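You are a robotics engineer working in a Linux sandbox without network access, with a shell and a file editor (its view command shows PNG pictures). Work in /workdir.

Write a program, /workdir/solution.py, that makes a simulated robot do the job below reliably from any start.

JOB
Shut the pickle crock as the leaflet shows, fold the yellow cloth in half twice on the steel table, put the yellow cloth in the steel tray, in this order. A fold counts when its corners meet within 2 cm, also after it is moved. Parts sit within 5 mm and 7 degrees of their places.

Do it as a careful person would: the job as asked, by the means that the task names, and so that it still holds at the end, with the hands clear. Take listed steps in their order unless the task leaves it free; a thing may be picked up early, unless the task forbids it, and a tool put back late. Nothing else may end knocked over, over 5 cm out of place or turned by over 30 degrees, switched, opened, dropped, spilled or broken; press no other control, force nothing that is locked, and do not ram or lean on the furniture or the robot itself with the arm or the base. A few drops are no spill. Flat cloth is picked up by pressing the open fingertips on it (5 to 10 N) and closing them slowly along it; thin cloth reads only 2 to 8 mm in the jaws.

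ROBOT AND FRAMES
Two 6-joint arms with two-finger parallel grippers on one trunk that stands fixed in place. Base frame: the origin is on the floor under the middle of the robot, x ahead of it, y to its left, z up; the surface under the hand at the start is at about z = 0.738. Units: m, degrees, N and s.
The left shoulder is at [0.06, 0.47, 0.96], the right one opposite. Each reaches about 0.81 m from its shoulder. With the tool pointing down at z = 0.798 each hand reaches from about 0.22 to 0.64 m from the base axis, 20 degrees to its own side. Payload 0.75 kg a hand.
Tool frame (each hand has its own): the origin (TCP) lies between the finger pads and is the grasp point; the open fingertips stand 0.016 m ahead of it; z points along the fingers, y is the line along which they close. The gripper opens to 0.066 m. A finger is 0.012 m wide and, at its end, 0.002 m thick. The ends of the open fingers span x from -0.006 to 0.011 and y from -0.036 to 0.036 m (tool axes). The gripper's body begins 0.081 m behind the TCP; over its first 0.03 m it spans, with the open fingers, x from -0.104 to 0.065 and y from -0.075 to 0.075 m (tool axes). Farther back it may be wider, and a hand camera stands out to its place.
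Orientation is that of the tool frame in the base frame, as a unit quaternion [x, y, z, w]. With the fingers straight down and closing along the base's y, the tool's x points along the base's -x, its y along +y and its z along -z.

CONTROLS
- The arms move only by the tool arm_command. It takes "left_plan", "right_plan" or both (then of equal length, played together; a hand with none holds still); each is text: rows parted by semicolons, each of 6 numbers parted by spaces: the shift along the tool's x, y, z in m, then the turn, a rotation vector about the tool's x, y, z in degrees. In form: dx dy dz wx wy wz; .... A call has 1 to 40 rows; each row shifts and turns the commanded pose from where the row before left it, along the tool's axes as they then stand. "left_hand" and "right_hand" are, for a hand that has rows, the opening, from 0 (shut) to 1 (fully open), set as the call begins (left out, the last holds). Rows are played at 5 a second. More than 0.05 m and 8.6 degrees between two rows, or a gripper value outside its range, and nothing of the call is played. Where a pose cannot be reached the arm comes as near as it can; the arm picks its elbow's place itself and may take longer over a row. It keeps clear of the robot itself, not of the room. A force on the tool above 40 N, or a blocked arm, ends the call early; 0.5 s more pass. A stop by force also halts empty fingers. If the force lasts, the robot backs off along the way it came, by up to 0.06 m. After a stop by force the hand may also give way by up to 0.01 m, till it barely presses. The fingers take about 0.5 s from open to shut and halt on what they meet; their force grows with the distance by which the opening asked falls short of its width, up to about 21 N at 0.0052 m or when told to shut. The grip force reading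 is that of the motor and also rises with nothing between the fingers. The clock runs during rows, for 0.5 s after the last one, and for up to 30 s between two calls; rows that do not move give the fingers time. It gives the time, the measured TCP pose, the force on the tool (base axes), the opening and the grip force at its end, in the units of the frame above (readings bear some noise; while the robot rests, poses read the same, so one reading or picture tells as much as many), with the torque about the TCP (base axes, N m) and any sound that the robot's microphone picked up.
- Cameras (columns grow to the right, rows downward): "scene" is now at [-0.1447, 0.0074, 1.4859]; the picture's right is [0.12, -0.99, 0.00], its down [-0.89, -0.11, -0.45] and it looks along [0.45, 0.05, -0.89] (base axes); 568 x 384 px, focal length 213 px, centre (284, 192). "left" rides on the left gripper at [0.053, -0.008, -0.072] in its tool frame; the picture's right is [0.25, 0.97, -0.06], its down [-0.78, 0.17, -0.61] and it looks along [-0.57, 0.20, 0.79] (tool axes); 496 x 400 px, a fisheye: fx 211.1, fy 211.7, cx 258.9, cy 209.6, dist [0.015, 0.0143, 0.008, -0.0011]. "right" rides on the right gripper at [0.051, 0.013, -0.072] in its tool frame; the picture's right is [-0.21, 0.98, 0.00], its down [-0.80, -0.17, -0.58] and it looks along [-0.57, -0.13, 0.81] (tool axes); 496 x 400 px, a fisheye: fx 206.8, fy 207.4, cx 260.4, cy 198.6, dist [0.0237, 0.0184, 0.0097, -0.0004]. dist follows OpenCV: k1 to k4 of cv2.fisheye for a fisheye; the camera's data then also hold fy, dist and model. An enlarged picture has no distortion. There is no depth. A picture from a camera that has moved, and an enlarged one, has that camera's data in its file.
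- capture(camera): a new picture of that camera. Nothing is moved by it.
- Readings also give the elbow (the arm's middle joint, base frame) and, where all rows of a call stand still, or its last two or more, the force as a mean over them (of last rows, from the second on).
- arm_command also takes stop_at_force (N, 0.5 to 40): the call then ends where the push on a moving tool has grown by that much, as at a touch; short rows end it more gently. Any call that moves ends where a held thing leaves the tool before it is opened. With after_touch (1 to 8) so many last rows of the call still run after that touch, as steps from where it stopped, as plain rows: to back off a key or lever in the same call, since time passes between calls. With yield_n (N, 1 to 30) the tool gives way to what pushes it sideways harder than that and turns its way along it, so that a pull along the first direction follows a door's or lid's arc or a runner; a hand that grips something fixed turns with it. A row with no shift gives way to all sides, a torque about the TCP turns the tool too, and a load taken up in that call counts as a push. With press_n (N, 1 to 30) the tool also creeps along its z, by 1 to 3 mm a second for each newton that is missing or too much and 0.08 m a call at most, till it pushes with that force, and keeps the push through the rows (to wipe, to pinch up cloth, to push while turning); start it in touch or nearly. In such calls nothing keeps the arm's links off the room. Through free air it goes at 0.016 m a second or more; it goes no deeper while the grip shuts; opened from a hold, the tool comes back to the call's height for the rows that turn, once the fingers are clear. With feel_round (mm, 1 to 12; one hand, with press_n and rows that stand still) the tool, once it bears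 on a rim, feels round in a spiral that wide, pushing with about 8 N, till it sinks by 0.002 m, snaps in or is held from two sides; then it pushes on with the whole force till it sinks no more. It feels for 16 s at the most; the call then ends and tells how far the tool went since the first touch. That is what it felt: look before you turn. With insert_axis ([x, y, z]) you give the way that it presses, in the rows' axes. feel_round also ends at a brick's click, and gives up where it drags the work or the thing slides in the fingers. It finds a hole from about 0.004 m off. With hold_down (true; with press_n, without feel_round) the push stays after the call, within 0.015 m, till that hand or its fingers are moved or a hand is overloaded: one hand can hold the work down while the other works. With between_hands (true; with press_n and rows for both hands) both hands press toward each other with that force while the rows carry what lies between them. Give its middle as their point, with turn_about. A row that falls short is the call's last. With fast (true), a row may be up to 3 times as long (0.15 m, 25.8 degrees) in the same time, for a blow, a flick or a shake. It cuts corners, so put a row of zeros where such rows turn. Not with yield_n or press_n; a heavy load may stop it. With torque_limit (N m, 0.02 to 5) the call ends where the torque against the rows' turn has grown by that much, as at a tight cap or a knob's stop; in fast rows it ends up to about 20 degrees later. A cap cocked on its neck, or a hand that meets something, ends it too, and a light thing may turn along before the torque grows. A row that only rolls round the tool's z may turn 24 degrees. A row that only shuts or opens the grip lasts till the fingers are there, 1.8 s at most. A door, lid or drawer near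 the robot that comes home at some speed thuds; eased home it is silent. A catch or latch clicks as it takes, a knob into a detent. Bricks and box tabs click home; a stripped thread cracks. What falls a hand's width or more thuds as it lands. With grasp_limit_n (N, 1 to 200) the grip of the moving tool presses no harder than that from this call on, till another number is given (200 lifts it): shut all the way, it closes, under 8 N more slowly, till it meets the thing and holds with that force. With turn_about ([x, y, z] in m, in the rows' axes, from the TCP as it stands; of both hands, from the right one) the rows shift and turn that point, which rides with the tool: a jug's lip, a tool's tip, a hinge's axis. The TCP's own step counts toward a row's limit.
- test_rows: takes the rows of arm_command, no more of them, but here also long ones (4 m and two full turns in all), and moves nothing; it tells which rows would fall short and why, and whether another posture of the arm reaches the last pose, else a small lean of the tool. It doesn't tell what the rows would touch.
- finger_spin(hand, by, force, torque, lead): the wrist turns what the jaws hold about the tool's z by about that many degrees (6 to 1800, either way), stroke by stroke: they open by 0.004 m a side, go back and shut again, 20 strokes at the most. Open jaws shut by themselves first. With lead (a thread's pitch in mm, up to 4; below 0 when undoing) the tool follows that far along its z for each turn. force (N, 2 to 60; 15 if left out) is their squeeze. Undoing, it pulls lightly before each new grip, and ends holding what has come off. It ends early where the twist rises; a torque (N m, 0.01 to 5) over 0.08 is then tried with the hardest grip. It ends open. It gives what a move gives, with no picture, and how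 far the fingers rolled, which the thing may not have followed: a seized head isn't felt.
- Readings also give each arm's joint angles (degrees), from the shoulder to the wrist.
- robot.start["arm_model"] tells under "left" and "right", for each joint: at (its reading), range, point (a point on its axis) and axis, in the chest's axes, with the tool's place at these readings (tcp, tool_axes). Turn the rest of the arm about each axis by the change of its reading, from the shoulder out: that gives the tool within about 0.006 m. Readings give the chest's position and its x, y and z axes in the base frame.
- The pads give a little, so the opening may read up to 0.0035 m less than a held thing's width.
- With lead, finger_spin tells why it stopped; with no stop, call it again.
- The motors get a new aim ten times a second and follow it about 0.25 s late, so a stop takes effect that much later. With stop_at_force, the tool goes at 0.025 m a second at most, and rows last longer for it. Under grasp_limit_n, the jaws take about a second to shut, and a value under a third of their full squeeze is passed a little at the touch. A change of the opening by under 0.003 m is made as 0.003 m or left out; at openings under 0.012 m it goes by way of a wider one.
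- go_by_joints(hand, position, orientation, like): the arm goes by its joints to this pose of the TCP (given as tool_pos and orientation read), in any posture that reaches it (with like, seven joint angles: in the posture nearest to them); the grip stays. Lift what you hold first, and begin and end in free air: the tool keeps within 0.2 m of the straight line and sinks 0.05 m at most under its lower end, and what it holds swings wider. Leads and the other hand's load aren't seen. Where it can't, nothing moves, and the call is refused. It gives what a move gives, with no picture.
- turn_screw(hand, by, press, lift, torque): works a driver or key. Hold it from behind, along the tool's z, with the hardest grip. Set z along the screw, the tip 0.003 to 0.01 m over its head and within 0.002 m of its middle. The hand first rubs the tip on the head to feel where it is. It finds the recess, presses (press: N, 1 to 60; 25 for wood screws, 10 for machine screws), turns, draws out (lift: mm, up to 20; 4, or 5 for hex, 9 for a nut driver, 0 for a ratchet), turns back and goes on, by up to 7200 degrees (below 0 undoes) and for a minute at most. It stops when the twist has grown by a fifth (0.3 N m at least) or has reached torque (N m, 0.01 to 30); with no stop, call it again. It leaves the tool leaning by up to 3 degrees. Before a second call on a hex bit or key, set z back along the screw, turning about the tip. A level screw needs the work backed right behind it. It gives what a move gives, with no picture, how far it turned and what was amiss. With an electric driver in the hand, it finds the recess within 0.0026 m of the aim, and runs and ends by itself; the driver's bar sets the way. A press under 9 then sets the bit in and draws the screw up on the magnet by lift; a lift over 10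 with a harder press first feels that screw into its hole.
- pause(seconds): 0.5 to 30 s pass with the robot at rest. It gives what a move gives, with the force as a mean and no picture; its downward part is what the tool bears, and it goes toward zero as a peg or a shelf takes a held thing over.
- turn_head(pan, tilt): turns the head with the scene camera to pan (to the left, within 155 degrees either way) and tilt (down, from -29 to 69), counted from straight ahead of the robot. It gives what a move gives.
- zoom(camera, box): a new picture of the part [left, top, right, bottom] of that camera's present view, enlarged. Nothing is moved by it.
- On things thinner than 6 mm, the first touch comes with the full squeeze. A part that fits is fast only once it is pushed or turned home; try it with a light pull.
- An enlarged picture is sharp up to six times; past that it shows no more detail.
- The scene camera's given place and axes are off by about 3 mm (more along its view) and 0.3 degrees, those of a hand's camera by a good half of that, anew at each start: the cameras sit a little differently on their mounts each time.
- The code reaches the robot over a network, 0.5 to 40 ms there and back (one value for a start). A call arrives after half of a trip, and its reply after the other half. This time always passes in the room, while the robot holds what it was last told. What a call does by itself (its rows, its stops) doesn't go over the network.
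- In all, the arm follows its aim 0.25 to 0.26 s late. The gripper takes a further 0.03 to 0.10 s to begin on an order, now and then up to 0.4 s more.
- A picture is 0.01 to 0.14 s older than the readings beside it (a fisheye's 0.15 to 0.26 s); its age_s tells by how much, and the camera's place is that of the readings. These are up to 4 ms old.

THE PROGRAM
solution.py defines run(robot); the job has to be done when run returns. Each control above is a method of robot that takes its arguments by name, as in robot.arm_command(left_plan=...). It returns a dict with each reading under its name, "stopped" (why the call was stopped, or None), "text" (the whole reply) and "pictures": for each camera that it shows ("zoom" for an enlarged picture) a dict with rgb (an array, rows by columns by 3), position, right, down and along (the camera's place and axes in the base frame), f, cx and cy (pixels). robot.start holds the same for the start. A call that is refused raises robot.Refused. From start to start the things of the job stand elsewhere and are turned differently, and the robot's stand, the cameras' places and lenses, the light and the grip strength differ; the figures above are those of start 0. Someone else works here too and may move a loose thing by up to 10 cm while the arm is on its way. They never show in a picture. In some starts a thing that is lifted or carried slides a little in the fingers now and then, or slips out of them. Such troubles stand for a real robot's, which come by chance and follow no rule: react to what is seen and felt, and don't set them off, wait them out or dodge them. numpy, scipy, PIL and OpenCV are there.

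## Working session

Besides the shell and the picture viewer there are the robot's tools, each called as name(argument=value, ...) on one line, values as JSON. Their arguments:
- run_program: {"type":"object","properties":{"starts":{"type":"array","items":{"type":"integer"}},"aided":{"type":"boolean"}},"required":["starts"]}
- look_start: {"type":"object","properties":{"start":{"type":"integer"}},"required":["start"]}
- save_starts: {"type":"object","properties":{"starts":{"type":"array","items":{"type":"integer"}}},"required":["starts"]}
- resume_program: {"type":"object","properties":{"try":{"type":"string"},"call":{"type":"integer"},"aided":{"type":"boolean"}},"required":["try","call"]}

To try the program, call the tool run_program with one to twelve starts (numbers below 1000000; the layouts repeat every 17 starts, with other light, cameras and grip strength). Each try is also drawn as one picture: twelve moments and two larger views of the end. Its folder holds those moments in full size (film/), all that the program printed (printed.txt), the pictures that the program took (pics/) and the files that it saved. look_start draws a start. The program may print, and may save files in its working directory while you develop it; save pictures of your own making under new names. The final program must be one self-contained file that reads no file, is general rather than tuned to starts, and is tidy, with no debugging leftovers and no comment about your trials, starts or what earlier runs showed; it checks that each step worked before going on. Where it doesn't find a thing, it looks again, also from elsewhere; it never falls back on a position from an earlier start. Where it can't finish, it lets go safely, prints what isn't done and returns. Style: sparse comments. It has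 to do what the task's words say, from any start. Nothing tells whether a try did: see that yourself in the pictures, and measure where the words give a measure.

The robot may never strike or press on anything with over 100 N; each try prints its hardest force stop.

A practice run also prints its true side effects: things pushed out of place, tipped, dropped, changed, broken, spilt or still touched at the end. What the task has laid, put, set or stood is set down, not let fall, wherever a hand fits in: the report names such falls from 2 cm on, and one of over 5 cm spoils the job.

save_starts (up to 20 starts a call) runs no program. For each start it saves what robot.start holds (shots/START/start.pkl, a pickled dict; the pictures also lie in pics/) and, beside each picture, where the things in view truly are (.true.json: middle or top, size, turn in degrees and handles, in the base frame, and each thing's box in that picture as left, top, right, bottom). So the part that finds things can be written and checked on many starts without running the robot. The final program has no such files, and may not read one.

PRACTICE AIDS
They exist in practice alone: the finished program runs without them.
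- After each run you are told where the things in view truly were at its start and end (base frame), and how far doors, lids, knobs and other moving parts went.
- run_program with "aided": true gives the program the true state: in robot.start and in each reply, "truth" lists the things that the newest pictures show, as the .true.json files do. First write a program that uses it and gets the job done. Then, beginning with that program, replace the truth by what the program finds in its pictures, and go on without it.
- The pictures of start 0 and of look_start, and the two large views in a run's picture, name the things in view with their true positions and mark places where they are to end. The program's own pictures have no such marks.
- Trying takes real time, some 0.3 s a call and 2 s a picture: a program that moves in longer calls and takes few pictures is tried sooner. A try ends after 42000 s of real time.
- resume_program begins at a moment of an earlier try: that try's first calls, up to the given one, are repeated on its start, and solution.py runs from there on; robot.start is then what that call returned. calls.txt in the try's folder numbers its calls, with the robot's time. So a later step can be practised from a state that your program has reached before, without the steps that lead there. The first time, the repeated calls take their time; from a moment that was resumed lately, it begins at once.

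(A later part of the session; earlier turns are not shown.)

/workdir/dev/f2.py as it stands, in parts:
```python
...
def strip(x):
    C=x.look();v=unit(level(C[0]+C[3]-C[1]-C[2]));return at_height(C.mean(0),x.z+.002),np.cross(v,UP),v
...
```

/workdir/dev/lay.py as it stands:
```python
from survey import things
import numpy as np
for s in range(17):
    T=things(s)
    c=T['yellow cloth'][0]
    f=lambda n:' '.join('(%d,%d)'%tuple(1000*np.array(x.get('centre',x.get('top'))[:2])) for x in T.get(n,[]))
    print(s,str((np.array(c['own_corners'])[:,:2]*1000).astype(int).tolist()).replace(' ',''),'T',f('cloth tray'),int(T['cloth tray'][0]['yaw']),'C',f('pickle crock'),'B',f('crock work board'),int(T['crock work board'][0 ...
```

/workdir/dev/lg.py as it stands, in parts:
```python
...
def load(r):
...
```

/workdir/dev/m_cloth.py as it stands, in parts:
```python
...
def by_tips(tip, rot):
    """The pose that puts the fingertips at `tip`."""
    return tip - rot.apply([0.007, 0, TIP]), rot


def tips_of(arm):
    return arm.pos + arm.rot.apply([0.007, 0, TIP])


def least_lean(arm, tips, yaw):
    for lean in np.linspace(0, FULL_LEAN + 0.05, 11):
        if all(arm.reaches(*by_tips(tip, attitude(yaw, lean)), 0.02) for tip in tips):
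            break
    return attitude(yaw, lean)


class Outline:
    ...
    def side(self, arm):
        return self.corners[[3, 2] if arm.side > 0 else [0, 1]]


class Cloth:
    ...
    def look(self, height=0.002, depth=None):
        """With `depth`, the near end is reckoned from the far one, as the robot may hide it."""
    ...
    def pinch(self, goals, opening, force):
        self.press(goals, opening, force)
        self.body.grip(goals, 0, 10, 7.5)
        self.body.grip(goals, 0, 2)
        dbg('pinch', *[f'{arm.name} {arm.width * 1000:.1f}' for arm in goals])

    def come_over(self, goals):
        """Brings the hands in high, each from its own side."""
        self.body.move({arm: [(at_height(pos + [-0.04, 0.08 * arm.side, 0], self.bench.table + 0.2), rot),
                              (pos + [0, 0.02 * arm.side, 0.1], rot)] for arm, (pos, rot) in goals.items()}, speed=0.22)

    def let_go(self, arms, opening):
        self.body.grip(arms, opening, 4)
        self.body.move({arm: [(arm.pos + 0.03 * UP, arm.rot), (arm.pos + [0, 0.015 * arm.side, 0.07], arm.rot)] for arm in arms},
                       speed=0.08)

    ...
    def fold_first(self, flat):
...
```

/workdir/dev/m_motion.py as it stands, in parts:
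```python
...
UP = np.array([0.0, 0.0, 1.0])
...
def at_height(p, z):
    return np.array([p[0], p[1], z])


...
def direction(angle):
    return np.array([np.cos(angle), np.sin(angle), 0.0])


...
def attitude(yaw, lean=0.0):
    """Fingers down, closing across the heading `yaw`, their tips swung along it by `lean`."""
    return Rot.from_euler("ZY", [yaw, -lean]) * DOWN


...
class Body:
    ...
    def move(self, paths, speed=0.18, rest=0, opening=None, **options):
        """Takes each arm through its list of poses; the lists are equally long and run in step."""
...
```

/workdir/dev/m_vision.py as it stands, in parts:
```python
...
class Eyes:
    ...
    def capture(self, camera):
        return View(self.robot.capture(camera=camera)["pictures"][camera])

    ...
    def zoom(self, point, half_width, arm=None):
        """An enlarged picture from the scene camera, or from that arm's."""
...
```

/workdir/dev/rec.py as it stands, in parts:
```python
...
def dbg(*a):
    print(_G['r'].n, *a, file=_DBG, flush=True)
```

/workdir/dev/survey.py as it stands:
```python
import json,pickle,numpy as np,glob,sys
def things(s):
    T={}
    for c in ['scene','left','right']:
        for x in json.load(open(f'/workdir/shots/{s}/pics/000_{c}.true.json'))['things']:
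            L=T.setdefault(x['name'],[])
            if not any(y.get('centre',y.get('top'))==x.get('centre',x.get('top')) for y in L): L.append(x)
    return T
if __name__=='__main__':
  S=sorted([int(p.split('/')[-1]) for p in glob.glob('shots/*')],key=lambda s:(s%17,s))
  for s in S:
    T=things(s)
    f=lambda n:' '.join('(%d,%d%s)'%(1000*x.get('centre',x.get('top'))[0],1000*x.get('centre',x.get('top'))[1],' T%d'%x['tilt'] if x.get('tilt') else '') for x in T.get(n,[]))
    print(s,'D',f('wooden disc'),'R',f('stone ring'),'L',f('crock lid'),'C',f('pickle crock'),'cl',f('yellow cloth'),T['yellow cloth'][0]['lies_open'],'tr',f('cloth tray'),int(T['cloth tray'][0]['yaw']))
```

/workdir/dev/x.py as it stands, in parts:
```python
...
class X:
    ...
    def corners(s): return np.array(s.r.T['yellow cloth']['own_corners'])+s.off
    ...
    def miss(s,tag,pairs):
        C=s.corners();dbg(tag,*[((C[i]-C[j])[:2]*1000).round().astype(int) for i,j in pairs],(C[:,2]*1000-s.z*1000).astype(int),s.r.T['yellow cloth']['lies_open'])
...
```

```bash
cd /workdir/dev; cat m_cloth.py; cat x.py; cat t18.py; cat rec.py ids.py
```

```text
# ---------------------------------------------------------------- the cloth

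ONE_LAYER, TWO_LAYERS = (0.0012, 0.0105), (0.0025, 0.0065)
FULL_LEAN = np.radians(29)


def by_tips(tip, rot):
    """The pose that puts the fingertips at `tip`."""
    return tip - rot.apply([0.007, 0, TIP]), rot


def tips_of(arm):
    return arm.pos + arm.rot.apply([0.007, 0, TIP])


def least_lean(arm, tips, yaw):
    for lean in np.linspace(0, FULL_LEAN + 0.05, 11):
        if all(arm.reaches(*by_tips(tip, attitude(yaw, lean)), 0.02) for tip in tips):
            break
    return attitude(yaw, lean)


class Outline:
    """The cloth from above. Its corners run near right, far right, far left, near left."""

    def __init__(self, corners, share=1.0):
        self.corners, self.share, self.centre = corners, share, corners.mean(0)
        along, across = [-0.5, 0.5, 0.5, -0.5] @ corners, [-0.5, -0.5, 0.5, 0.5] @ corners
        self.size = np.array([length(along), length(across)])
        self.yaw = heading(along + np.cross(across, UP))
        self.ahead, self.aside = direction(self.yaw), direction(self.yaw + np.pi / 2)

    def side(self, arm):
        return self.corners[[3, 2] if arm.side > 0 else [0, 1]]


class Cloth:
    def __init__(self, bench):
        self.bench, self.body, self.eyes = bench, bench.body, bench.eyes

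    def trace(self, view, corners, reaches=(10, 6, 3)):
        def shifted(x):
            return corners + np.c_[x.reshape(4, 2), np.zeros(4)]

        x, share = fit_edges([view], lambda x, _: [(*polygon_edge(shifted(x)), "yellow")], np.zeros(8), [0.01] * 8, reaches)
        return Outline(shifted(x), share)

    def look(self, height=0.002, depth=None):
        """With `depth`, the near end is reckoned from the far one, as the robot may hide it."""
        self.bench.park()
        view = self.eyes.zoom(self.bench.cloth_rim(self.eyes.zoom(WORK_AREA, 0.68)).mean(0), 0.32)
        rim = self.bench.cloth_rim(view, height)
        yaw = wrap(np.radians(cv2.minAreaRect(rim[:, :2].astype(np.float32))[2]), np.pi / 2)
        axes = Rot.from_euler("z", yaw).as_matrix()
        low, high = np.percentile(rim @ axes, [3, 97], axis=0)
        if depth:
            low[0] = min(low[0], high[0] - depth)
        outline = self.trace(view, box_corners(axes @ (low + high) / 2, yaw, high - low))
        outline.rim = rim
        dbg('look', outline.centre[:2] * 1000, outline.size * 1000, round(np.degrees(outline.yaw), 1), round(outline.share, 2))
        return outline

    def press(self, goals, opening, force):
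        """Sets the fingertips down level, as both must bear on the cloth."""
        self.body.move({arm: [(pos + 0.05 * UP, rot)] for arm, (pos, rot) in goals.items()}, opening=opening)
        self.body.settle({arm: (pos + 0.016 * UP, rot) for arm, (pos, rot) in goals.items()}, 0.0025, 3)
        free = {arm: min(arm.push, 3) for arm in goals}
        for _ in range(10):
            rows = {}
            for arm, (pos, rot) in goals.items():
                push, gap, tilt = arm.push - free[arm], arm.pos[2] - pos[2], (rot * arm.rot.inv()).as_rotvec()
                if push > 5 and gap > 0.012 or length(tilt) > 0.05:
                    raise Setback("something is in the hand's way")
                step = max(gap, 0.004) * UP if push < 1 else (force - push) / 1100 * (UP + 0.7 * direction(arm.bearing(pos)))
                if push < force - 1 or length(tilt[:2]) > 0.005:
                    rows[arm] = [(arm.aim[0] - step * k, Rot.from_rotvec(tilt * k) * arm.aim[1]) for k in (0.3, 0.7, 1, 1, 1)]
            if not rows:
                return
            self.body.send(rows)

    def pinch(self, goals, opening, force):
        self.press(goals, opening, force)
        self.body.grip(goals, 0, 10, 7.5)
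        self.body.grip(goals, 0, 2)
        dbg('pinch', *[f'{arm.name} {arm.width * 1000:.1f}' for arm in goals])

    def come_over(self, goals):
        """Brings the hands in high, each from its own side."""
        self.body.move({arm: [(at_height(pos + [-0.04, 0.08 * arm.side, 0], self.bench.table + 0.2), rot),
                              (pos + [0, 0.02 * arm.side, 0.1], rot)] for arm, (pos, rot) in goals.items()}, speed=0.22)

    def let_go(self, arms, opening):
        self.body.grip(arms, opening, 4)
        self.body.move({arm: [(arm.pos + 0.03 * UP, arm.rot), (arm.pos + [0, 0.015 * arm.side, 0.07], arm.rot)] for arm in arms},
                       speed=0.08)

    def lopsided(self, outline, intake):
        """By how much the pinched cloth's far half is longer than its near half, at either hand."""
        seen = self.trace(self.eyes.zoom(outline.centre, 0.32), outline.corners + np.outer([1, -1, -1, 1], outline.ahead) * intake / 2,
                          (16, 8, 4))
        return np.array([(seen.side(arm).sum(0) - 2 * tips_of(arm)) @ seen.ahead for arm in self.body.arms]), seen

    def hang_and_lay(self, goals, half, turn, sideways=0.0, slack=0.08, rise=0.0):
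        """Lifts the fold line until both halves hang, then draws them out along the table."""
        middle = np.mean([pos for pos, _ in goals.values()], 0)
        start = max(self.bench.near_edge + 0.005, 0.245) - middle[0]

        def poses(pos, rot, stations):
            return [(middle + spin.apply(pos - middle) + [ahead, share * sideways, height], spin * rot)
                    for share, ahead, height in stations for spin in [Rot.from_euler("z", share * turn)]]

        def follow(*stations, **options):
            self.body.move({arm: poses(*goal, stations) for arm, goal in goals.items()}, **options)

        run = half + slack
        while run > half + 0.03 and not all(arm.reaches(*poses(*goal, [(1, start + run, 0.02)])[0]) for arm, goal in goals.items()):
            run -= 0.005
        follow((0, rise * half, half), (0, rise * half + min(start, 0) / 4, half + 0.05), (1, start, half + 0.05), speed=0.1, rest=4)
        spy('hang', run - half)
        follow((1, start, half + 0.012), (1, start + 0.5 * run, half - 0.018), speed=0.08)
        follow((1, start + run - 0.025, 0.028), (1, start + run, 0.01), speed=0.08, rest=2)

    def fold_first(self, flat):
        opening = 0.042
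        for _ in range(4):
            tips = {arm: flat.side(arm).mean(0) - 0.05 * arm.side * flat.aside + 0.001 * flat.ahead for arm in self.body.arms}
            goals = {arm: by_tips(tip, least_lean(arm, [tip, tip + 0.1 * UP], flat.yaw - arm.side * np.pi / 2))
                     for arm, tip in tips.items()}
            self.come_over(goals)
            self.pinch(goals, opening, 11)
            uneven, seen = self.lopsided(flat, opening)
            spy('pinched', uneven * 1000, seen.size * 1000, round(seen.share, 2))
            if all(ONE_LAYER[0] < arm.width < ONE_LAYER[1] for arm in goals) and max(abs(uneven)) < 0.011:
                self.hang_and_lay(goals, seen.size[0] / 2, -flat.yaw)
                self.let_go(goals, 0.03)
                return
            self.let_go(goals, opening)
            flat = self.look()
        raise Setback("the cloth could not be pinched evenly")

    def slide(self, outline, centre, turn, spread):
        """Moves the cloth with a fingertip of each hand, set down at `spread` either side of its middle."""
        def pose(arm, share):
            spin = Rot.from_euler("z", share * turn)
            tip = outline.centre + share * (centre - outline.centre) + spin.apply(arm.side * spread * (1 + 0.02 * share))
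            return by_tips(tip, spin * attitude(np.radians(75 - 40 * arm.side), FULL_LEAN))

        goals = {arm: pose(arm, 0) for arm in self.body.arms}
        self.come_over(goals)
        self.press(goals, 0.004, 7)
        shares = np.linspace(0, 1, 13)[1:]
        self.body.drag({arm: [pose(arm, share) for share in shares] for arm in goals})
        dbg('slid', [arm.push for arm in goals])
        self.let_go(goals, 0.004)

    def fold_second(self, strip, opening=0.056, force=14, bias=0.005, again=0):
        middles = {arm: strip.side(arm).mean(0) for arm in self.body.arms}
        aside = unit(middles[self.body.left] - middles[self.body.right])
        yaw = heading(aside) - np.pi / 2
        tips = {arm: strip.centre + 0.058 * arm.side * aside - bias * strip.ahead for arm in self.body.arms}
        goals = {arm: by_tips(tip, attitude(yaw - arm.side * np.pi / 2, FULL_LEAN)) for arm, tip in tips.items()}
        self.come_over(goals)
        self.pinch(goals, opening, force)
        if again:
            self.body.move({arm: [(pos + 0.012 * UP, rot)] for arm, (pos, rot) in goals.items()}, rest=2)
            self.body.grip(goals, again)
            self.pinch(goals, again, force)
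        for arm in goals: self.eyes.zoom(tips_of(arm), 0.05, arm)
        uneven, seen = self.lopsided(strip, opening + again / 2)
        spy('pinched', uneven * 1000, seen.size * 1000, round(seen.share, 2), round(np.degrees(yaw), 1))
        self.hang_and_lay(goals, seen.size[0] / 2, -yaw, -0.5 * strip.centre[1])
        self.let_go(goals, 0.035)

    def spread_out(self, flat, end):
        """Hangs the cloth up by its near (-1) or far (1) edge, so that it falls open, and lays it down again."""
        tips = {arm: flat.side(arm)[max(end, 0)] - 0.03 * end * flat.ahead - 0.025 * arm.side * flat.aside for arm in self.body.arms}
        goals = {arm: by_tips(tip, attitude(flat.yaw - arm.side * np.pi / 2, FULL_LEAN)) for arm, tip in tips.items()}
        self.come_over(goals)
        self.pinch(goals, 0.04, 11)
        if all(arm.width > ONE_LAYER[0] for arm in goals):
            self.hang_and_lay(goals, flat.size[0] - 0.045, -flat.yaw, slack=0.06, rise=-0.4 * end)
        self.let_go(goals, 0.04)

    def drag_into(self, packet, tray, yaw, opening=0.056, force=12, roll=0.08, lift=0.045):
        arm = self.body.right
        tip = at_height(packet.side(arm).mean(0) + (opening / 2 - 0.008) * packet.aside, self.bench.table + 0.004)
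        rot = least_lean(arm, [tip, tip + 0.1 * UP], packet.yaw)
        goals = {arm: by_tips(tip, Rot.from_rotvec(roll * packet.ahead) * rot)}
        self.come_over(goals)
        self.pinch(goals, opening, force)
        self.eyes.zoom(tips_of(arm), 0.06, arm)
        spy('grasp')
        aside = direction(yaw + np.pi / 2)
        end = tray - (packet.size[1] / 2 - opening / 2 - 0.005) * aside
        self.body.move({arm: [by_tips(tip - 0.03 * packet.aside + lift * UP, rot), by_tips(tray + 0.11 * aside + lift * UP, attitude(yaw)),
                              by_tips(tray + 0.04 * aside + lift * UP, attitude(yaw))]}, speed=0.06)
        spy('rim')
        self.body.move({arm: [by_tips(end + 0.015 * UP, attitude(yaw))]}, speed=0.06, rest=2)
        self.let_go(goals, 0.04)

import traceback
class X:
    def __init__(s,robot):
        _G['x']=s;s.sid=_sid(robot);s.var=s.sid//17;s.r=_Rec(robot);s.B=Bench(s.r);s.b=s.B.body;s.B.survey();s.z=s.B.table;s.c=Cloth(s.B)
        s.off=s.B.board-s.r.T['crock work board']['centre']-[0,0,.004]
    def corners(s): return np.array(s.r.T['yellow cloth']['own_corners'])+s.off
    def look(s):
        s.B.eyes.zoom(np.array(s.r.T['yellow cloth']['centre'])+[0,0,.02],.3);return s.corners()
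    def miss(s,tag,pairs):
        C=s.corners();dbg(tag,*[((C[i]-C[j])[:2]*1000).round().astype(int) for i,j in pairs],(C[:,2]*1000-s.z*1000).astype(int),s.r.T['yellow cloth']['lies_open'])
def spy(tag,*a):
    x=_G['x'];T=np.mean([tips_of(a) for a in x.b.arms],0)
    if tag=='pinched':
        C=x.corners();u=np.cross(unit(x.b.left.pos-x.b.right.pos),UP);dbg(tag,*a,'true',((C-T)@u*1000).round().astype(int))
    else:
        x.B.eyes.capture('right');C=x.look();dbg(tag,*np.round(a,3),'dx',((C-T)[:,0]*1000).round().astype(int),'z',((C[:,2]-x.z)*1000).round().astype(int),'w',np.array([a.width*1000 for a in x.b.arms]))
def run(robot):
    try: main(X(robot))
    except Exception: dbg(traceback.format_exc()[-330:])
def main(x):
    c=x.c;flat=c.look();tray=x.B.find_tray()
    f2,dr={0:((.05,18,.005),(.056,12,.08)),3:((.05,18,.005),(.064,15,.06)),4:((.036,16,.005,.03),(.045,12,.1)),9:((.036,16,.005,.03),(.056,12,.04)),
           13:((.036,16,.005,.036),(.056,18,.08)),5:((.05,24,.005),(.056,12,.12)),7:((.056,24,.005),(.045,18,.08)),1:((.05,18,.005),(.056,12,.08)),2:((.04,16,.005,.026),(.056,12,.08))}[x.sid]
    for k in range(2):
        gaps=[length(flat.rim-q).min() for q in flat.corners]
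        if max(gaps)>.02: c.spread_out(flat,1 if np.argmax(gaps) in (0,3) else -1);flat=c.look();x.miss('SPREAD',[])
    assert flat.size[0]>.285
    c.fold_first(flat);strip=c.look(.004);x.miss('FOLD1',[(3,0),(2,1)])
    c.slide(strip,np.array([np.clip(x.B.near_edge+.185,.395,.455),np.clip(.5*flat.centre[1],-.02,.03),strip.centre[2]]),-np.pi/2-.05-strip.yaw,.095*strip.aside-.04*strip.ahead)
    strip=c.look(.004,flat.size[1]);x.miss('TURNED',[(3,0),(2,1)])
    c.fold_second(strip,*f2);p=c.look(.008);x.miss(f'FOLD2 {f2}',[(1,0),(2,0),(3,0)])
    c.drag_into(p,*tray,*dr);c.look(.012);x.miss(f'TRAY {dr}',[(1,0),(2,0),(3,0)])

np.set_printoptions(precision=1,suppress=True,linewidth=220)
class _Rec:
    def __init__(s, robot):
        s._r = robot; s.start = robot.start; s.Refused = robot.Refused; s.n = 0; s.T = {}; _G['r'] = s
        s.f = open('log.pkl', 'wb'); s._dump('start', {}, robot.start)
    def _dump(s, name, kw, r):
        import pickle
        q = dict(r); q['pictures'] = {c: {k: v for k, v in p.items() if k != 'rgb'} for c, p in r.get('pictures', {}).items()}
        pickle.dump((s.n, name, kw, q), s.f); s.f.flush(); s.last = r
        for t in r.get('truth') or []: s.T[t['name']] = t
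    def __getattr__(s, name):
        def call(**kw):
            r = getattr(s._r, name)(**kw)
            s.n += 1; s._dump(name, kw, r)
            if r.get('stopped') or 'out of reach' in r.get('text', ''): dbg('STOP', r.get('stopped') or [l for l in r['text'].split('\n') if 'reach' in l])
            return r
        return call
_G = {}
_DBG = open('dbg.txt', 'w')
def dbg(*a):
    print(_G['r'].n, *a, file=_DBG, flush=True)

_IDS={(212.6, 211.1): 0, (218.8, 213.1): 1, (237.4, 204.5): 2, (285.2, 228.5): 3, (249.6, 200.6): 4, (219.1, 212.1): 5, (224.1, 206.2): 6, (217.5, 202.3): 7, (244.3, 221.4): 8, (272.9, 214.4): 9, (219.2, 219.7): 10, (247.1, 206.8): 11, (278.4, 215.3): 12, (256.5, 208.7): 13, (217.7, 211.1): 14, (244.4, 220.4): 15, (248.3, 233.8): 16, (264.7, 213.2): 17, (227.0, 223.7): 18, (229.2, 205.6): 19, (252.0, 224.1): 20, (264.2, 217.3): 21, (227.9, 215.3): 22, (245.1, 217.8): 23, (241.7, 221.4): 24, (274.9, 210.4): 25, (270.2, 208.3): 26, (271.3, 199.4): 27, (233.3, 207.8): 28, (283.9, 198.3): 29, (260.9, 216.6): 30, (252.9, 208.0): 31, (253.6, 218.1): 32, (269.5, 205.1): 33, (258.5, 222.8): 34, (239.4, 196.8): 35, (254.1, 204.1): 36, (258.8, 214.3): 37, (278.2, 209.7): 38, (227.6, 211.6): 39, (257.2, 230.1): 40, (251.5, 202.4): 41, (253.8, 212.3): 42, (245.5, 211.4): 43, (223.5, 227.3): 44, (229.5, 202.7): 45, (286.0, 214.7): 46, (231.6, 202.1): 47, (276.2, 221.0): 48, (274.8, 203.5): 49, (281.8, 215.5): 50, (215.9, 218.7): 51, (263.3, 196.7): 52, (215.1, 212.0): 53, (248.8, 208.9): 54, (285.0, 220.9): 55, (292.4, 209.7): 56, (286.3, 210.0): 57, (225.2, 212.4): 58, (284.0, 213.8): 59, (275.8, 207.9): 60, (271.1, 210.9): 61, (227.8, 217.7): 62, (236.7, 205.9): 63, (291.7, 206.3): 64, (262.4, 214.6): 65, (221.5, 224.6): 66, (246.9, 194.7): 67, (224.2, 217.0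): 68, (240.5, 215.7): 69, (277.2, 224.4): 70, (219.6, 208.2): 71, (216.4, 203.4): 72, (288.1, 209.2): 73, (222.2, 214.9): 74, (230.0, 193.6): 75, (274.0, 215.9): 76}
def _sid(robot):
    p=robot.start["pictures"]; return _IDS.get((p["scene"]["f"],p["left"]["f"]),0)
```

```bash
cd /workdir; ls runs | tail -30; cat dev/dd dev/show.py dev/last.py dev/env.py dev/lg.py; cd dev; ./dd 26 0 3 4 9 13 | head -120
```

```text
023_start2
023_start3
023_start4
023_start9
024_start0
024_start1
024_start13
024_start2
024_start3
024_start4
024_start5
024_start7
024_start9
025_start0
025_start11
025_start13
025_start14
025_start5
025_start6
025_start7
025_start9
026_start0
026_start1
026_start13
026_start2
026_start3
026_start4
026_start5
026_start7
026_start9
r=$(printf %03d $1); shift; for s in "$@"; do echo "== $s"; cat /workdir/runs/${r}_*start$s/dbg.txt | sed 's/np.float64//g' | grep -v ${EX:-calib}; done
import sys
from lg import *; from mont import mont
# show.py cols scale run:n,n,n run:n..  (n may be a-b)
F=[]
for a in sys.argv[3:]:
    r,ns=a.split(':');L=load(r)
    for n in ns.split(','):
        lo,hi=(n.split('-')*2)[:2]
        F+=[next(iter(L[k][2]['pictures'].values()))['file'] for k in range(int(lo),int(hi)+1) if k in L and L[k][2]['pictures']]
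mont(F,'/workdir/v/a.png',int(sys.argv[1]),float(sys.argv[2]))
import sys
from lg import *; from mont import mont
# last.py cols height run starts(comma) indices(comma, negative from the end)
F=[]
for s in sys.argv[4].split(','):
    P=sorted(glob.glob(rundir(sys.argv[3]+'_start'+s)+'/pics/*.png'),key=lambda p:int(p.split('/')[-1].split('_')[0]))
    F+=[P[int(i)] for i in sys.argv[5].split(',')]
H=int(sys.argv[2]);c=int(sys.argv[1]);I=[Image.open(f).convert('RGB') for f in F];I=[i.resize((i.width*H//i.height,H),Image.LANCZOS) for i in I]
rows=[I[k:k+c] for k in range(0,len(I),c)];W=Image.new('RGB',(max(sum(i.width+2 for i in r) for r in rows),(H+2)*len(rows)))
for y,r in enumerate(rows):
    x=0
    for i in r: W.paste(i,(x,y*(H+2)));x+=i.width+2
W.save('/workdir/v/a.png')
import sys,os,time
from lg import *; from mont import mont; from survey import things
np.set_printoptions(precision=1,suppress=True,linewidth=200)
for _f in os.environ.get('MODS','m_motion m_vision m_scene').split():
    if os.path.exists(f'/workdir/dev/{_f}.py'): exec(compile(open(f'/workdir/dev/{_f}.py').read(),f'/workdir/dev/{_f}.py','exec'))
S10=[1,2,6,9,10,12,13,14,16,17,21,22]
def show(V,sets,scale=1):
    im=cv2.resize(V.rgb,None,fx=scale,fy=scale)
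    for U,col in sets:
        for u in np.reshape(U,(-1,2)):
            if np.all(abs(u)<5000): cv2.circle(im,tuple((((u+.5)*scale-.5)*16).astype(int)),12,col,-1,cv2.LINE_AA,4)
    return im
def gray(a,lo,hi): return np.repeat((np.clip((a-lo)/(hi-lo),0,1)*255).astype(np.uint8)[...,None],3,2)
def dbg(*a): print(*a)
class Replay:
    """answers calls from a log, in order"""
    Refused=KeyError
    def __init__(s,r):
        s.L=load(r);s.n=0;s.start=dict(s.L[0][2]);s.start['pictures']={c:dict(p,rgb=np.array(Image.open(rundir(r)+f'/pics/000_{c}.png').convert('RGB'))) for c,p in s.start['pictures'].items()}
    def __getattr__(s,name):
        def call(**kw):
            s.n+=1;nm,k,q=s.L[s.n];assert nm==name,(s.n,nm,name)
            return dict(q,pictures={c:pic(s.L,s.n) for c in q['pictures']})
        return call

if os.path.exists('/workdir/v/a.png'): os.remove('/workdir/v/a.png')
import pickle,glob,json,numpy as np
from PIL import Image
def rundir(r):
    r=str(r)
    if '_' in r: a,b=r.split('_'); return sorted(glob.glob(f'/workdir/runs/{int(a):03d}_*{b}'),key=len)[0]
    return sorted(glob.glob(f'/workdir/runs/{int(r):03d}_*'))[0]
def load(r):
    L={};f=open(rundir(r)+'/log.pkl','rb')
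    files=sorted(glob.glob(rundir(r)+'/pics/*.png'),key=lambda p:int(p.split('/')[-1].split('_')[0]))
    files=[p for p in files if not p.split('/')[-1].startswith('000')]
    while 1:
        try: n,name,kw,q=pickle.load(f)
        except EOFError: return L
        if n>0 and name!='note':
            for c,p in q['pictures'].items():
                p['file']=files.pop(0) if files else None
        L[n]=(name,kw,q)
def pic(L,n):
    p=dict(next(iter(L[n][2]['pictures'].values())))
    p['rgb']=np.array(Image.open(p['file']).convert('RGB'));return p
== 0
25 look [430.2 -40.7] [299.9 397.7] -2.0 0.86
39 pinch left 2.2 right 2.4
40 pinched [-5.6  6.9] [267.1 390.2] 0.62 true [-134 -132  127  127]
43 hang 0.08 dx [ -2 -10   4   1] z [44 46 46 44] w [2.2 2.4]
50 look [397.  -39.3] [154.5 396.6] -0.3 0.98
50 FOLD1 [9 4] [4 1] [2 8 1 1] 0.51
60 slid [4.04, 9.71]
65 look [415.3 -22. ] [391.7 149.8] 2.0 0.82
65 TURNED [ 4 -8] [ 2 -4] [2 8 1 1] 0.52
80 pinch left 3.2 right 4.3
83 pinched [-18.8   7.1] [362.2 148.2] 0.57 3.8 true [ 170 -181 -185  175]
86 hang 0.08 dx [  9 -24  -9   8] z [59 62 47 54] w [2.4 4.3]
93 look [427.  -7.] [218.4 150.1] -2.2 0.85
93 FOLD2 (0.05, 18, 0.005) [-31  -2] [-34  -7] [-13 -12] [1 8 1 2] 0.26
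104 pinch right 8.9
107 grasp dx [ -8 -35 -40 -20] z [1 9 2 2] w [35.4  8.9]
110 rim dx [ 21  -3 -10   9] z [ 1 16 11  9] w [35.4  3.5]
116 look [ 458.3 -385.9] [226.1 157.7] -19.0 0.72
116 TRAY (0.056, 12, 0.08) [-26  -1] [-33  -4] [-13 -13] [ 5 12  5  6] 0.26
== 3
25 look [517.8  45.6] [299.5 395.7] 5.8 0.85
39 pinch left 2.1 right 4.6
40 pinched [-5.4 -1. ] [266.  390.2] 0.61 true [-133 -133  126  127]
43 hang 0.08 dx [ 2 -7  3  4] z [41 44 44 43] w [2.1 1.8]
50 look [437.2  47.8] [146.2 392.9] -1.4 0.88
50 FOLD1 [3 3] [ 5 -1] [2 6 0 0] 0.51
64 slid [7.99, 7.63]
69 look [454.8  16.7] [401.1 148.1] 1.9 0.97
69 TURNED [ 3 -3] [ 0 -5] [ 2  0 -6  0] 0.51
83 pinch left 4.6 right 3.8
86 pinched [21.4 14.9] [352.6 142.1] 0.58 2.7 true [ 189 -165 -166  191]
89 hang 0.08 dx [  6 -12  -4   5] z [24 56 52 19] w [4.6 3.5]
96 look [454.7   5.6] [211.7 151.5] 4.1 0.87
96 FOLD2 (0.05, 18, 0.005) [16 12] [14  9] [-15 -14] [0 8 1 0] 0.27
109 pinch right 8.8
112 grasp dx [-24  -7 -10 -39] z [0 8 1 0] w [34.7  8.8]
115 rim dx [-1 22 20 -8] z [0 4 2 6] w [34.7  3.5]
121 look [ 534.5 -247.8] [209.1 149.8] 11.0 0.72
121 TRAY (0.064, 15, 0.06) [21  1] [20 -1] [ -8 -24] [ 4 13  7  4] 0.25
== 4
25 look [558.1  -2.7] [299.8 397.9] 5.1 0.87
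40 pinch left 4.6 right 5.0
41 pinched [-4.3  3.5] [265.8 391.7] 0.64 true [-133 -135  126  124]
44 hang 0.08 dx [ 1 -3  7  3] z [42 45 45 43] w [1.9 1.9]
51 look [465.    0.7] [152.8 393.5] -2.2 0.85
51 FOLD1 [3 3] [ 5 -1] [2 6 1 1] 0.51
66 slid [7.64, 5.17]
71 look [456.8  -2.9] [393.5 150.4] 2.6 0.87
71 TURNED [ 3 -3] [ 5 -5] [  2 -37 -40   1] 0.47
85 pinch left 4.7 right 3.6
101 pinch left 2.8 right 3.7
104 pinched [-6.3 -9.9] [363.8 146.2] 0.55 3.7 true [ 173 -174 -170  177]
107 hang 0.045 dx [ 19 -16  -7  16] z [45 44 40 42] w [2.7 1.8]
114 look [458.5   1.6] [210.1 158.4] 1.7 0.72
114 FOLD2 (0.036, 16, 0.005, 0.03) [-29  27] [-32  21] [-15  -7] [1 5 1 1] 0.26
126 pinch right 5.0
129 grasp dx [  8 -20 -23  -7] z [1 4 1 1] w [34.7  5. ]
132 rim dx [81 57 53 65] z [1 4 1 1] w [34.7  3.1]
138 look [ 574.7 -320.6] [227.8 135.3] -8.1 0.66
138 TRAY (0.045, 12, 0.1) [-22  23] [-24  21] [-12  -3] [ 2  2  1 16] 0.23
== 9
25 look [ 429.5 -134.3] [300.9 401.6] -4.8 0.98
39 pinch left 5.6 right 2.4
40 pinched [-0.8  2.9] [271.  388.7] 0.54 true [-134 -134  124  126]
43 hang 0.08 dx [-3 -8  4 -1] z [36 50 49 38] w [1.8 2.4]
50 look [ 392.  -134.9] [149.2 397.5] -0.9 0.88
50 FOLD1 [8 4] [2 1] [2 7 1 1] 0.51
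56 STOP ['left hand out of reach, approached as far as the arm can: row 3 (row 3: joint 2 at its end (1 is at the shoulder); short by 0.006 m and 0.0 degrees)']
56 ion.py", line 689, in slide
    self.press(goals, 0.004, 7)
    ~~~~~~~~~~^^^^^^^^^^^^^^^^^
  File "solution.py", line 618, in press
    self.body.send(rows)
    ~~~~~~~~~~~~~~^^^^^^
  File "solution.py", line 165, in send
    raise Setback(reply["stopped"] or "a pose is out of reach")
<run_path>.Setback: a pose is out of reach

== 13
25 look [406.1 -70.4] [300.4 398.8] 2.7 0.82
39 pinch left 3.7 right 2.8
40 pinched [-2.3  1.3] [269.9 387.8] 0.49 true [-134 -131  127  125]
43 hang 0.08 dx [ 0 -8  3  3] z [43 48 47 44] w [2.  2.4]
50 look [395.1 -68.2] [147.  396.6] -2.3 0.92
50 FOLD1 [2 3] [3 0] [2 7 1 1] 0.52
61 slid [6.08, 8.28]
66 look [392.9 -24.3] [397.2 149.8] 2.1 0.75
66 TURNED [ 4 -2] [ 0 -3] [2 7 1 1] 0.52
78 pinch left 2.2 right 4.3
79 STOP stopped in row 4 (right hand): the held thing left the tool; the commanded pose is now the measured one
79 }, **options)
    ~~~~~~~~~^^^^^^^^^^^^^^^^^^^^^^^^^^^^^^^^^^^^^^^^^^^^^^^^^^^^^^^^^^^^^^^^^^^^^^^^^^
  File "solution.py", line 165, in send
    raise Setback(reply["stopped"] or "a pose is out of reach")
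<run_path>.Setback: stopped in row 4 (right hand): the held thing left the tool; the commanded pose is now the measured one
```

View /workdir/start0/pics/000_scene.png

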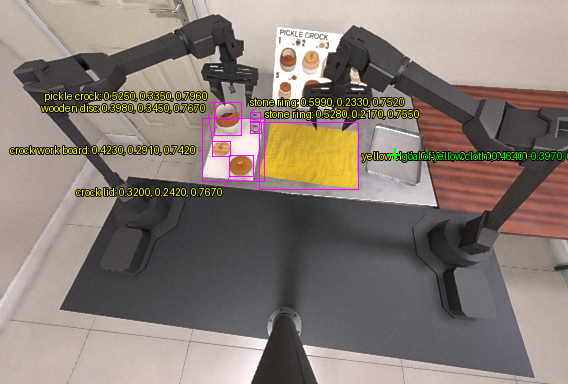

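```bash
cd /workdir/dev; python show.py 3 0.9 026_start0:85,86,93 026_start3:88,89,96 026_start4:106,107,114; python -c "import mujoco" 
```

```text
(no output)
```

View /workdir/v/a.png

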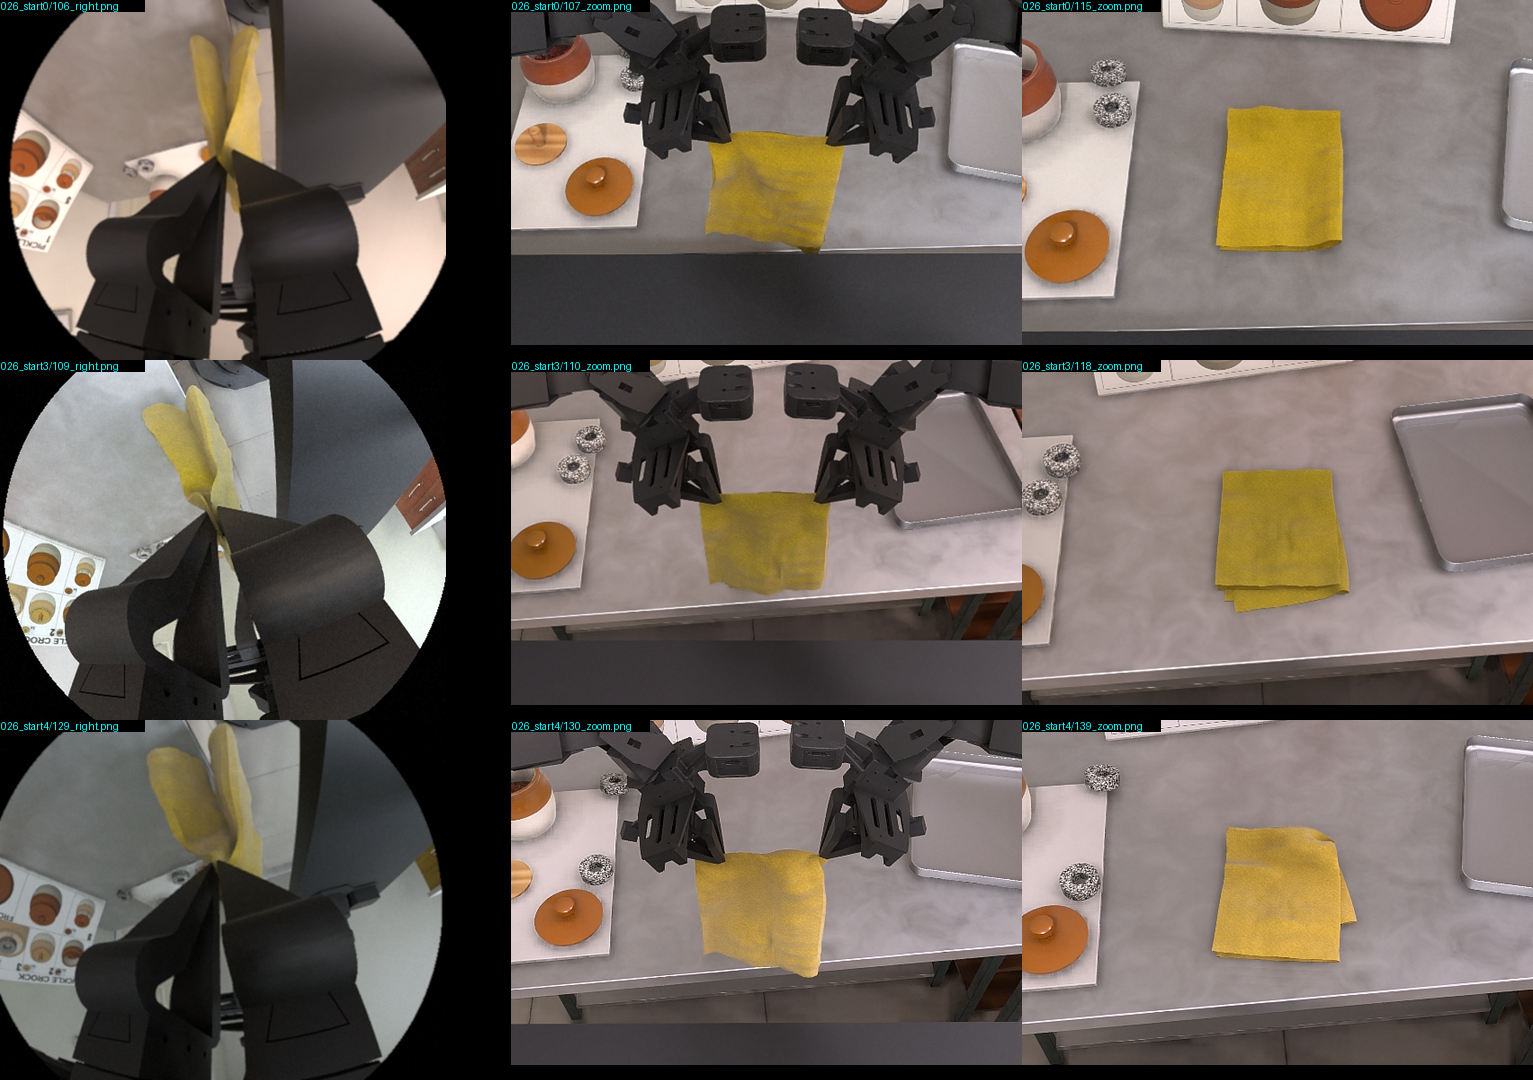

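```bash
cd /workdir/dev; python - <<'E'
import pickle
s=pickle.load(open('/workdir/shots/0/start.pkl','rb'))
print(s['arm_model']['right']['range'],s['arm_model']['right']['at'])
E
python lay.py | cut -c1-230
```

```text
[[-175.0, 175.0], [-104.0, 70.0], [0.0, 0.0], [2.0, 178.0], [-175.0, 175.0], [-105.0, 126.0], [-175.0, 175.0]] [61.2, 21.42, 0.0, 59.12, 0.11, 100.84, 60.7]
0 [[290,163],[270,-233],[568,-244],[584,153]] T (464,-397) -103 C (525,335) B (423,291) -89 D (398,345) R (528,217) (599,233) L (320,242)
1 [[306,135],[509,-113],[602,-261],[603,138]] T (442,-417) -91 C (549,316) B (446,274) -90 D (422,330) R (445,195) (554,188) L (342,228)
2 [[287,134],[271,-264],[393,-135],[582,124]] T (421,-400) -85 C (533,304) B (429,266) -92 D (351,365) R (422,167) (685,168) L (323,223)
3 [[351,224],[387,-171],[683,-141],[644,254]] T (548,-275) -81 C (553,429) B (454,379) -85 D (399,475) R (506,306) (570,290) L (355,323)
4 [[394,175],[422,-221],[719,-196],[687,200]] T (581,-352) -100 C (576,382) B (478,330) -85 D (449,383) R (465,249) (652,248) L (379,274)
5 [[312,130],[324,-267],[622,-254],[606,143]] T (458,-400) -92 C (526,334) B (426,285) -86 D (353,369) R (469,216) (568,213) L (326,231)
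6 [[380,129],[412,-267],[709,-239],[676,150]] T (577,-367) -89 C (566,339) B (468,287) -84 D (354,387) R (524,215) (597,224) L (369,231)
7 [[332,136],[366,-259],[663,-231],[626,165]] T (502,-391) -77 C (555,336) B (456,285) -85 D (340,374) R (484,213) (572,192) L (357,229)
8 [[352,189],[342,-207],[640,-211],[647,186]] T (502,-330) -88 C (586,376) B (483,334) -90 D (459,389) R (471,257) (642,259) L (379,287)
9 [[296,83],[258,-312],[555,-337],[590,59]] T (423,-456) -94 C (552,239) B (446,207) -95 D (426,297) R (441,129) (627,124) L (338,170)
10 [[281,248],[319,-146],[615,-114],[574,281]] T (457,-294) -89 C (508,462) B (411,408) -83 D (352,491) R (457,341) (591,335) L (313,350)
11 [[315,163],[285,-232],[582,-251],[609,146]] T (466,-378) -105 C  B (477,297) -94 D (419,402) R (464,201) (698,210) L (370,258)
12 [[313,261],[285,-135],[582,-153],[607,244]] T (449,-284) -106 C (600,421) B (493,390) -96 D (475,447) R (501,300) (732,301) L (385,355)
13 [[250,122],[263,-275],[561,-261],[544,136]] T (453,-405) -96 C (495,321) B (394,275) -88 D (327,364) R (470,175) (600,150) L (292,224)
14 [[251,197],[220,-198],[517,-218],[545,178]] T (372,-345) -84 C (527,359) B (422,323) -93 D (376,424) R (636,227) (467,240) L (315,282)
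15 [[240,195],[259,-201],[556,-184],[535,213]] T (423,-313) -85 C (506,396) B (404,350) -88 D (378,405) R (437,264) (518,269) L (302,300)
16 [[376,194],[355,-202],[653,-215],[670,183]] T (503,-324) -89 C (627,373) B (523,333) -91 D (464,429) R (560,260) (733,344) L (418,288)
```

```bash
cd /workdir/dev; cat > t20.py <<'E'
def slay(x,strip,opening,force,roll,out=.006,delta=.02):
    c,B,b=x.c,x.B,x.b;arm=b.right
    tip=strip.side(arm).mean(0)+(opening/2-out)*strip.aside
    rot=least_lean(arm,[tip,tip+.1*UP],strip.yaw)
    goals={arm:by_tips(tip,Rot.from_rotvec(roll*strip.ahead)*rot)}
    c.come_over(goals);c.pinch(goals,opening,force);B.eyes.zoom(tips_of(arm),.06,arm)
    L=strip.size[1]-opening+out;y=strip.centre[1]-.06;s=max(B.near_edge+.005,.25)
    def pose(px,py,h,yaw=-np.pi/2,r=.8): return by_tips(np.array([px,py,x.z+h]),Rot.from_rotvec(r*direction(yaw))*attitude(yaw))
    def log(tag):
        B.eyes.zoom(np.array([s+.15,y,x.z+.08]),.33);C=x.corners();T=tips_of(arm)
        dbg(tag,'T',((T-[0,0,x.z])*1000).round().astype(int),*[((C[i]-at_height(T,x.z))*1000).round().astype(int) for i in range(4)],round(arm.width*1000,1))
    log('pinched')
    b.move({arm:[by_tips(tip+.04*UP,rot),pose(tip[0],tip[1]+.08,.2,0,.5),pose(.37,y,L+.04,-.3),pose(s,y,L+.04)]},speed=.12,rest=6);log('hang');B.eyes.capture('right')
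    top=strip.size[1]/2-opening+out+.005
    b.move({arm:[pose(s,y,L+.012),pose(s+.12,y,L-.02),pose(s+.29,y,top)]},speed=.08,rest=2);log('out')
    b.move({arm:[pose(s+.25,y,top-.02,r=.6)]},speed=.06,rest=2);log('back')
    C=x.corners();E=(C[0]+C[3])/2;T=E[0]+opening-out
    b.move({arm:[pose(T+.1-delta,y,.1,r=.4),pose(T+.035-delta,y,.035,r=.1),pose(T,y,.012,r=0)]},speed=.06,rest=2);log('down')
    c.let_go(goals,opening);log('free');c.look(.008);x.miss(f'FOLD2 {opening} {force} {roll}',[(1,0),(2,0),(3,0)])
def main(x):
    c=x.c;flat=c.look()
    c.fold_first(flat);strip=c.look(.004);x.miss('FOLD1',[(3,0),(2,1)])
    slay(x,strip,*{0:(.056,12,.03),3:(.045,12,.03),4:(.036,12,.03),9:(.05,15,.015),13:(.045,12,0,-.005)}[x.sid])
E
./mk t20.py
```

```text
(no output)
```

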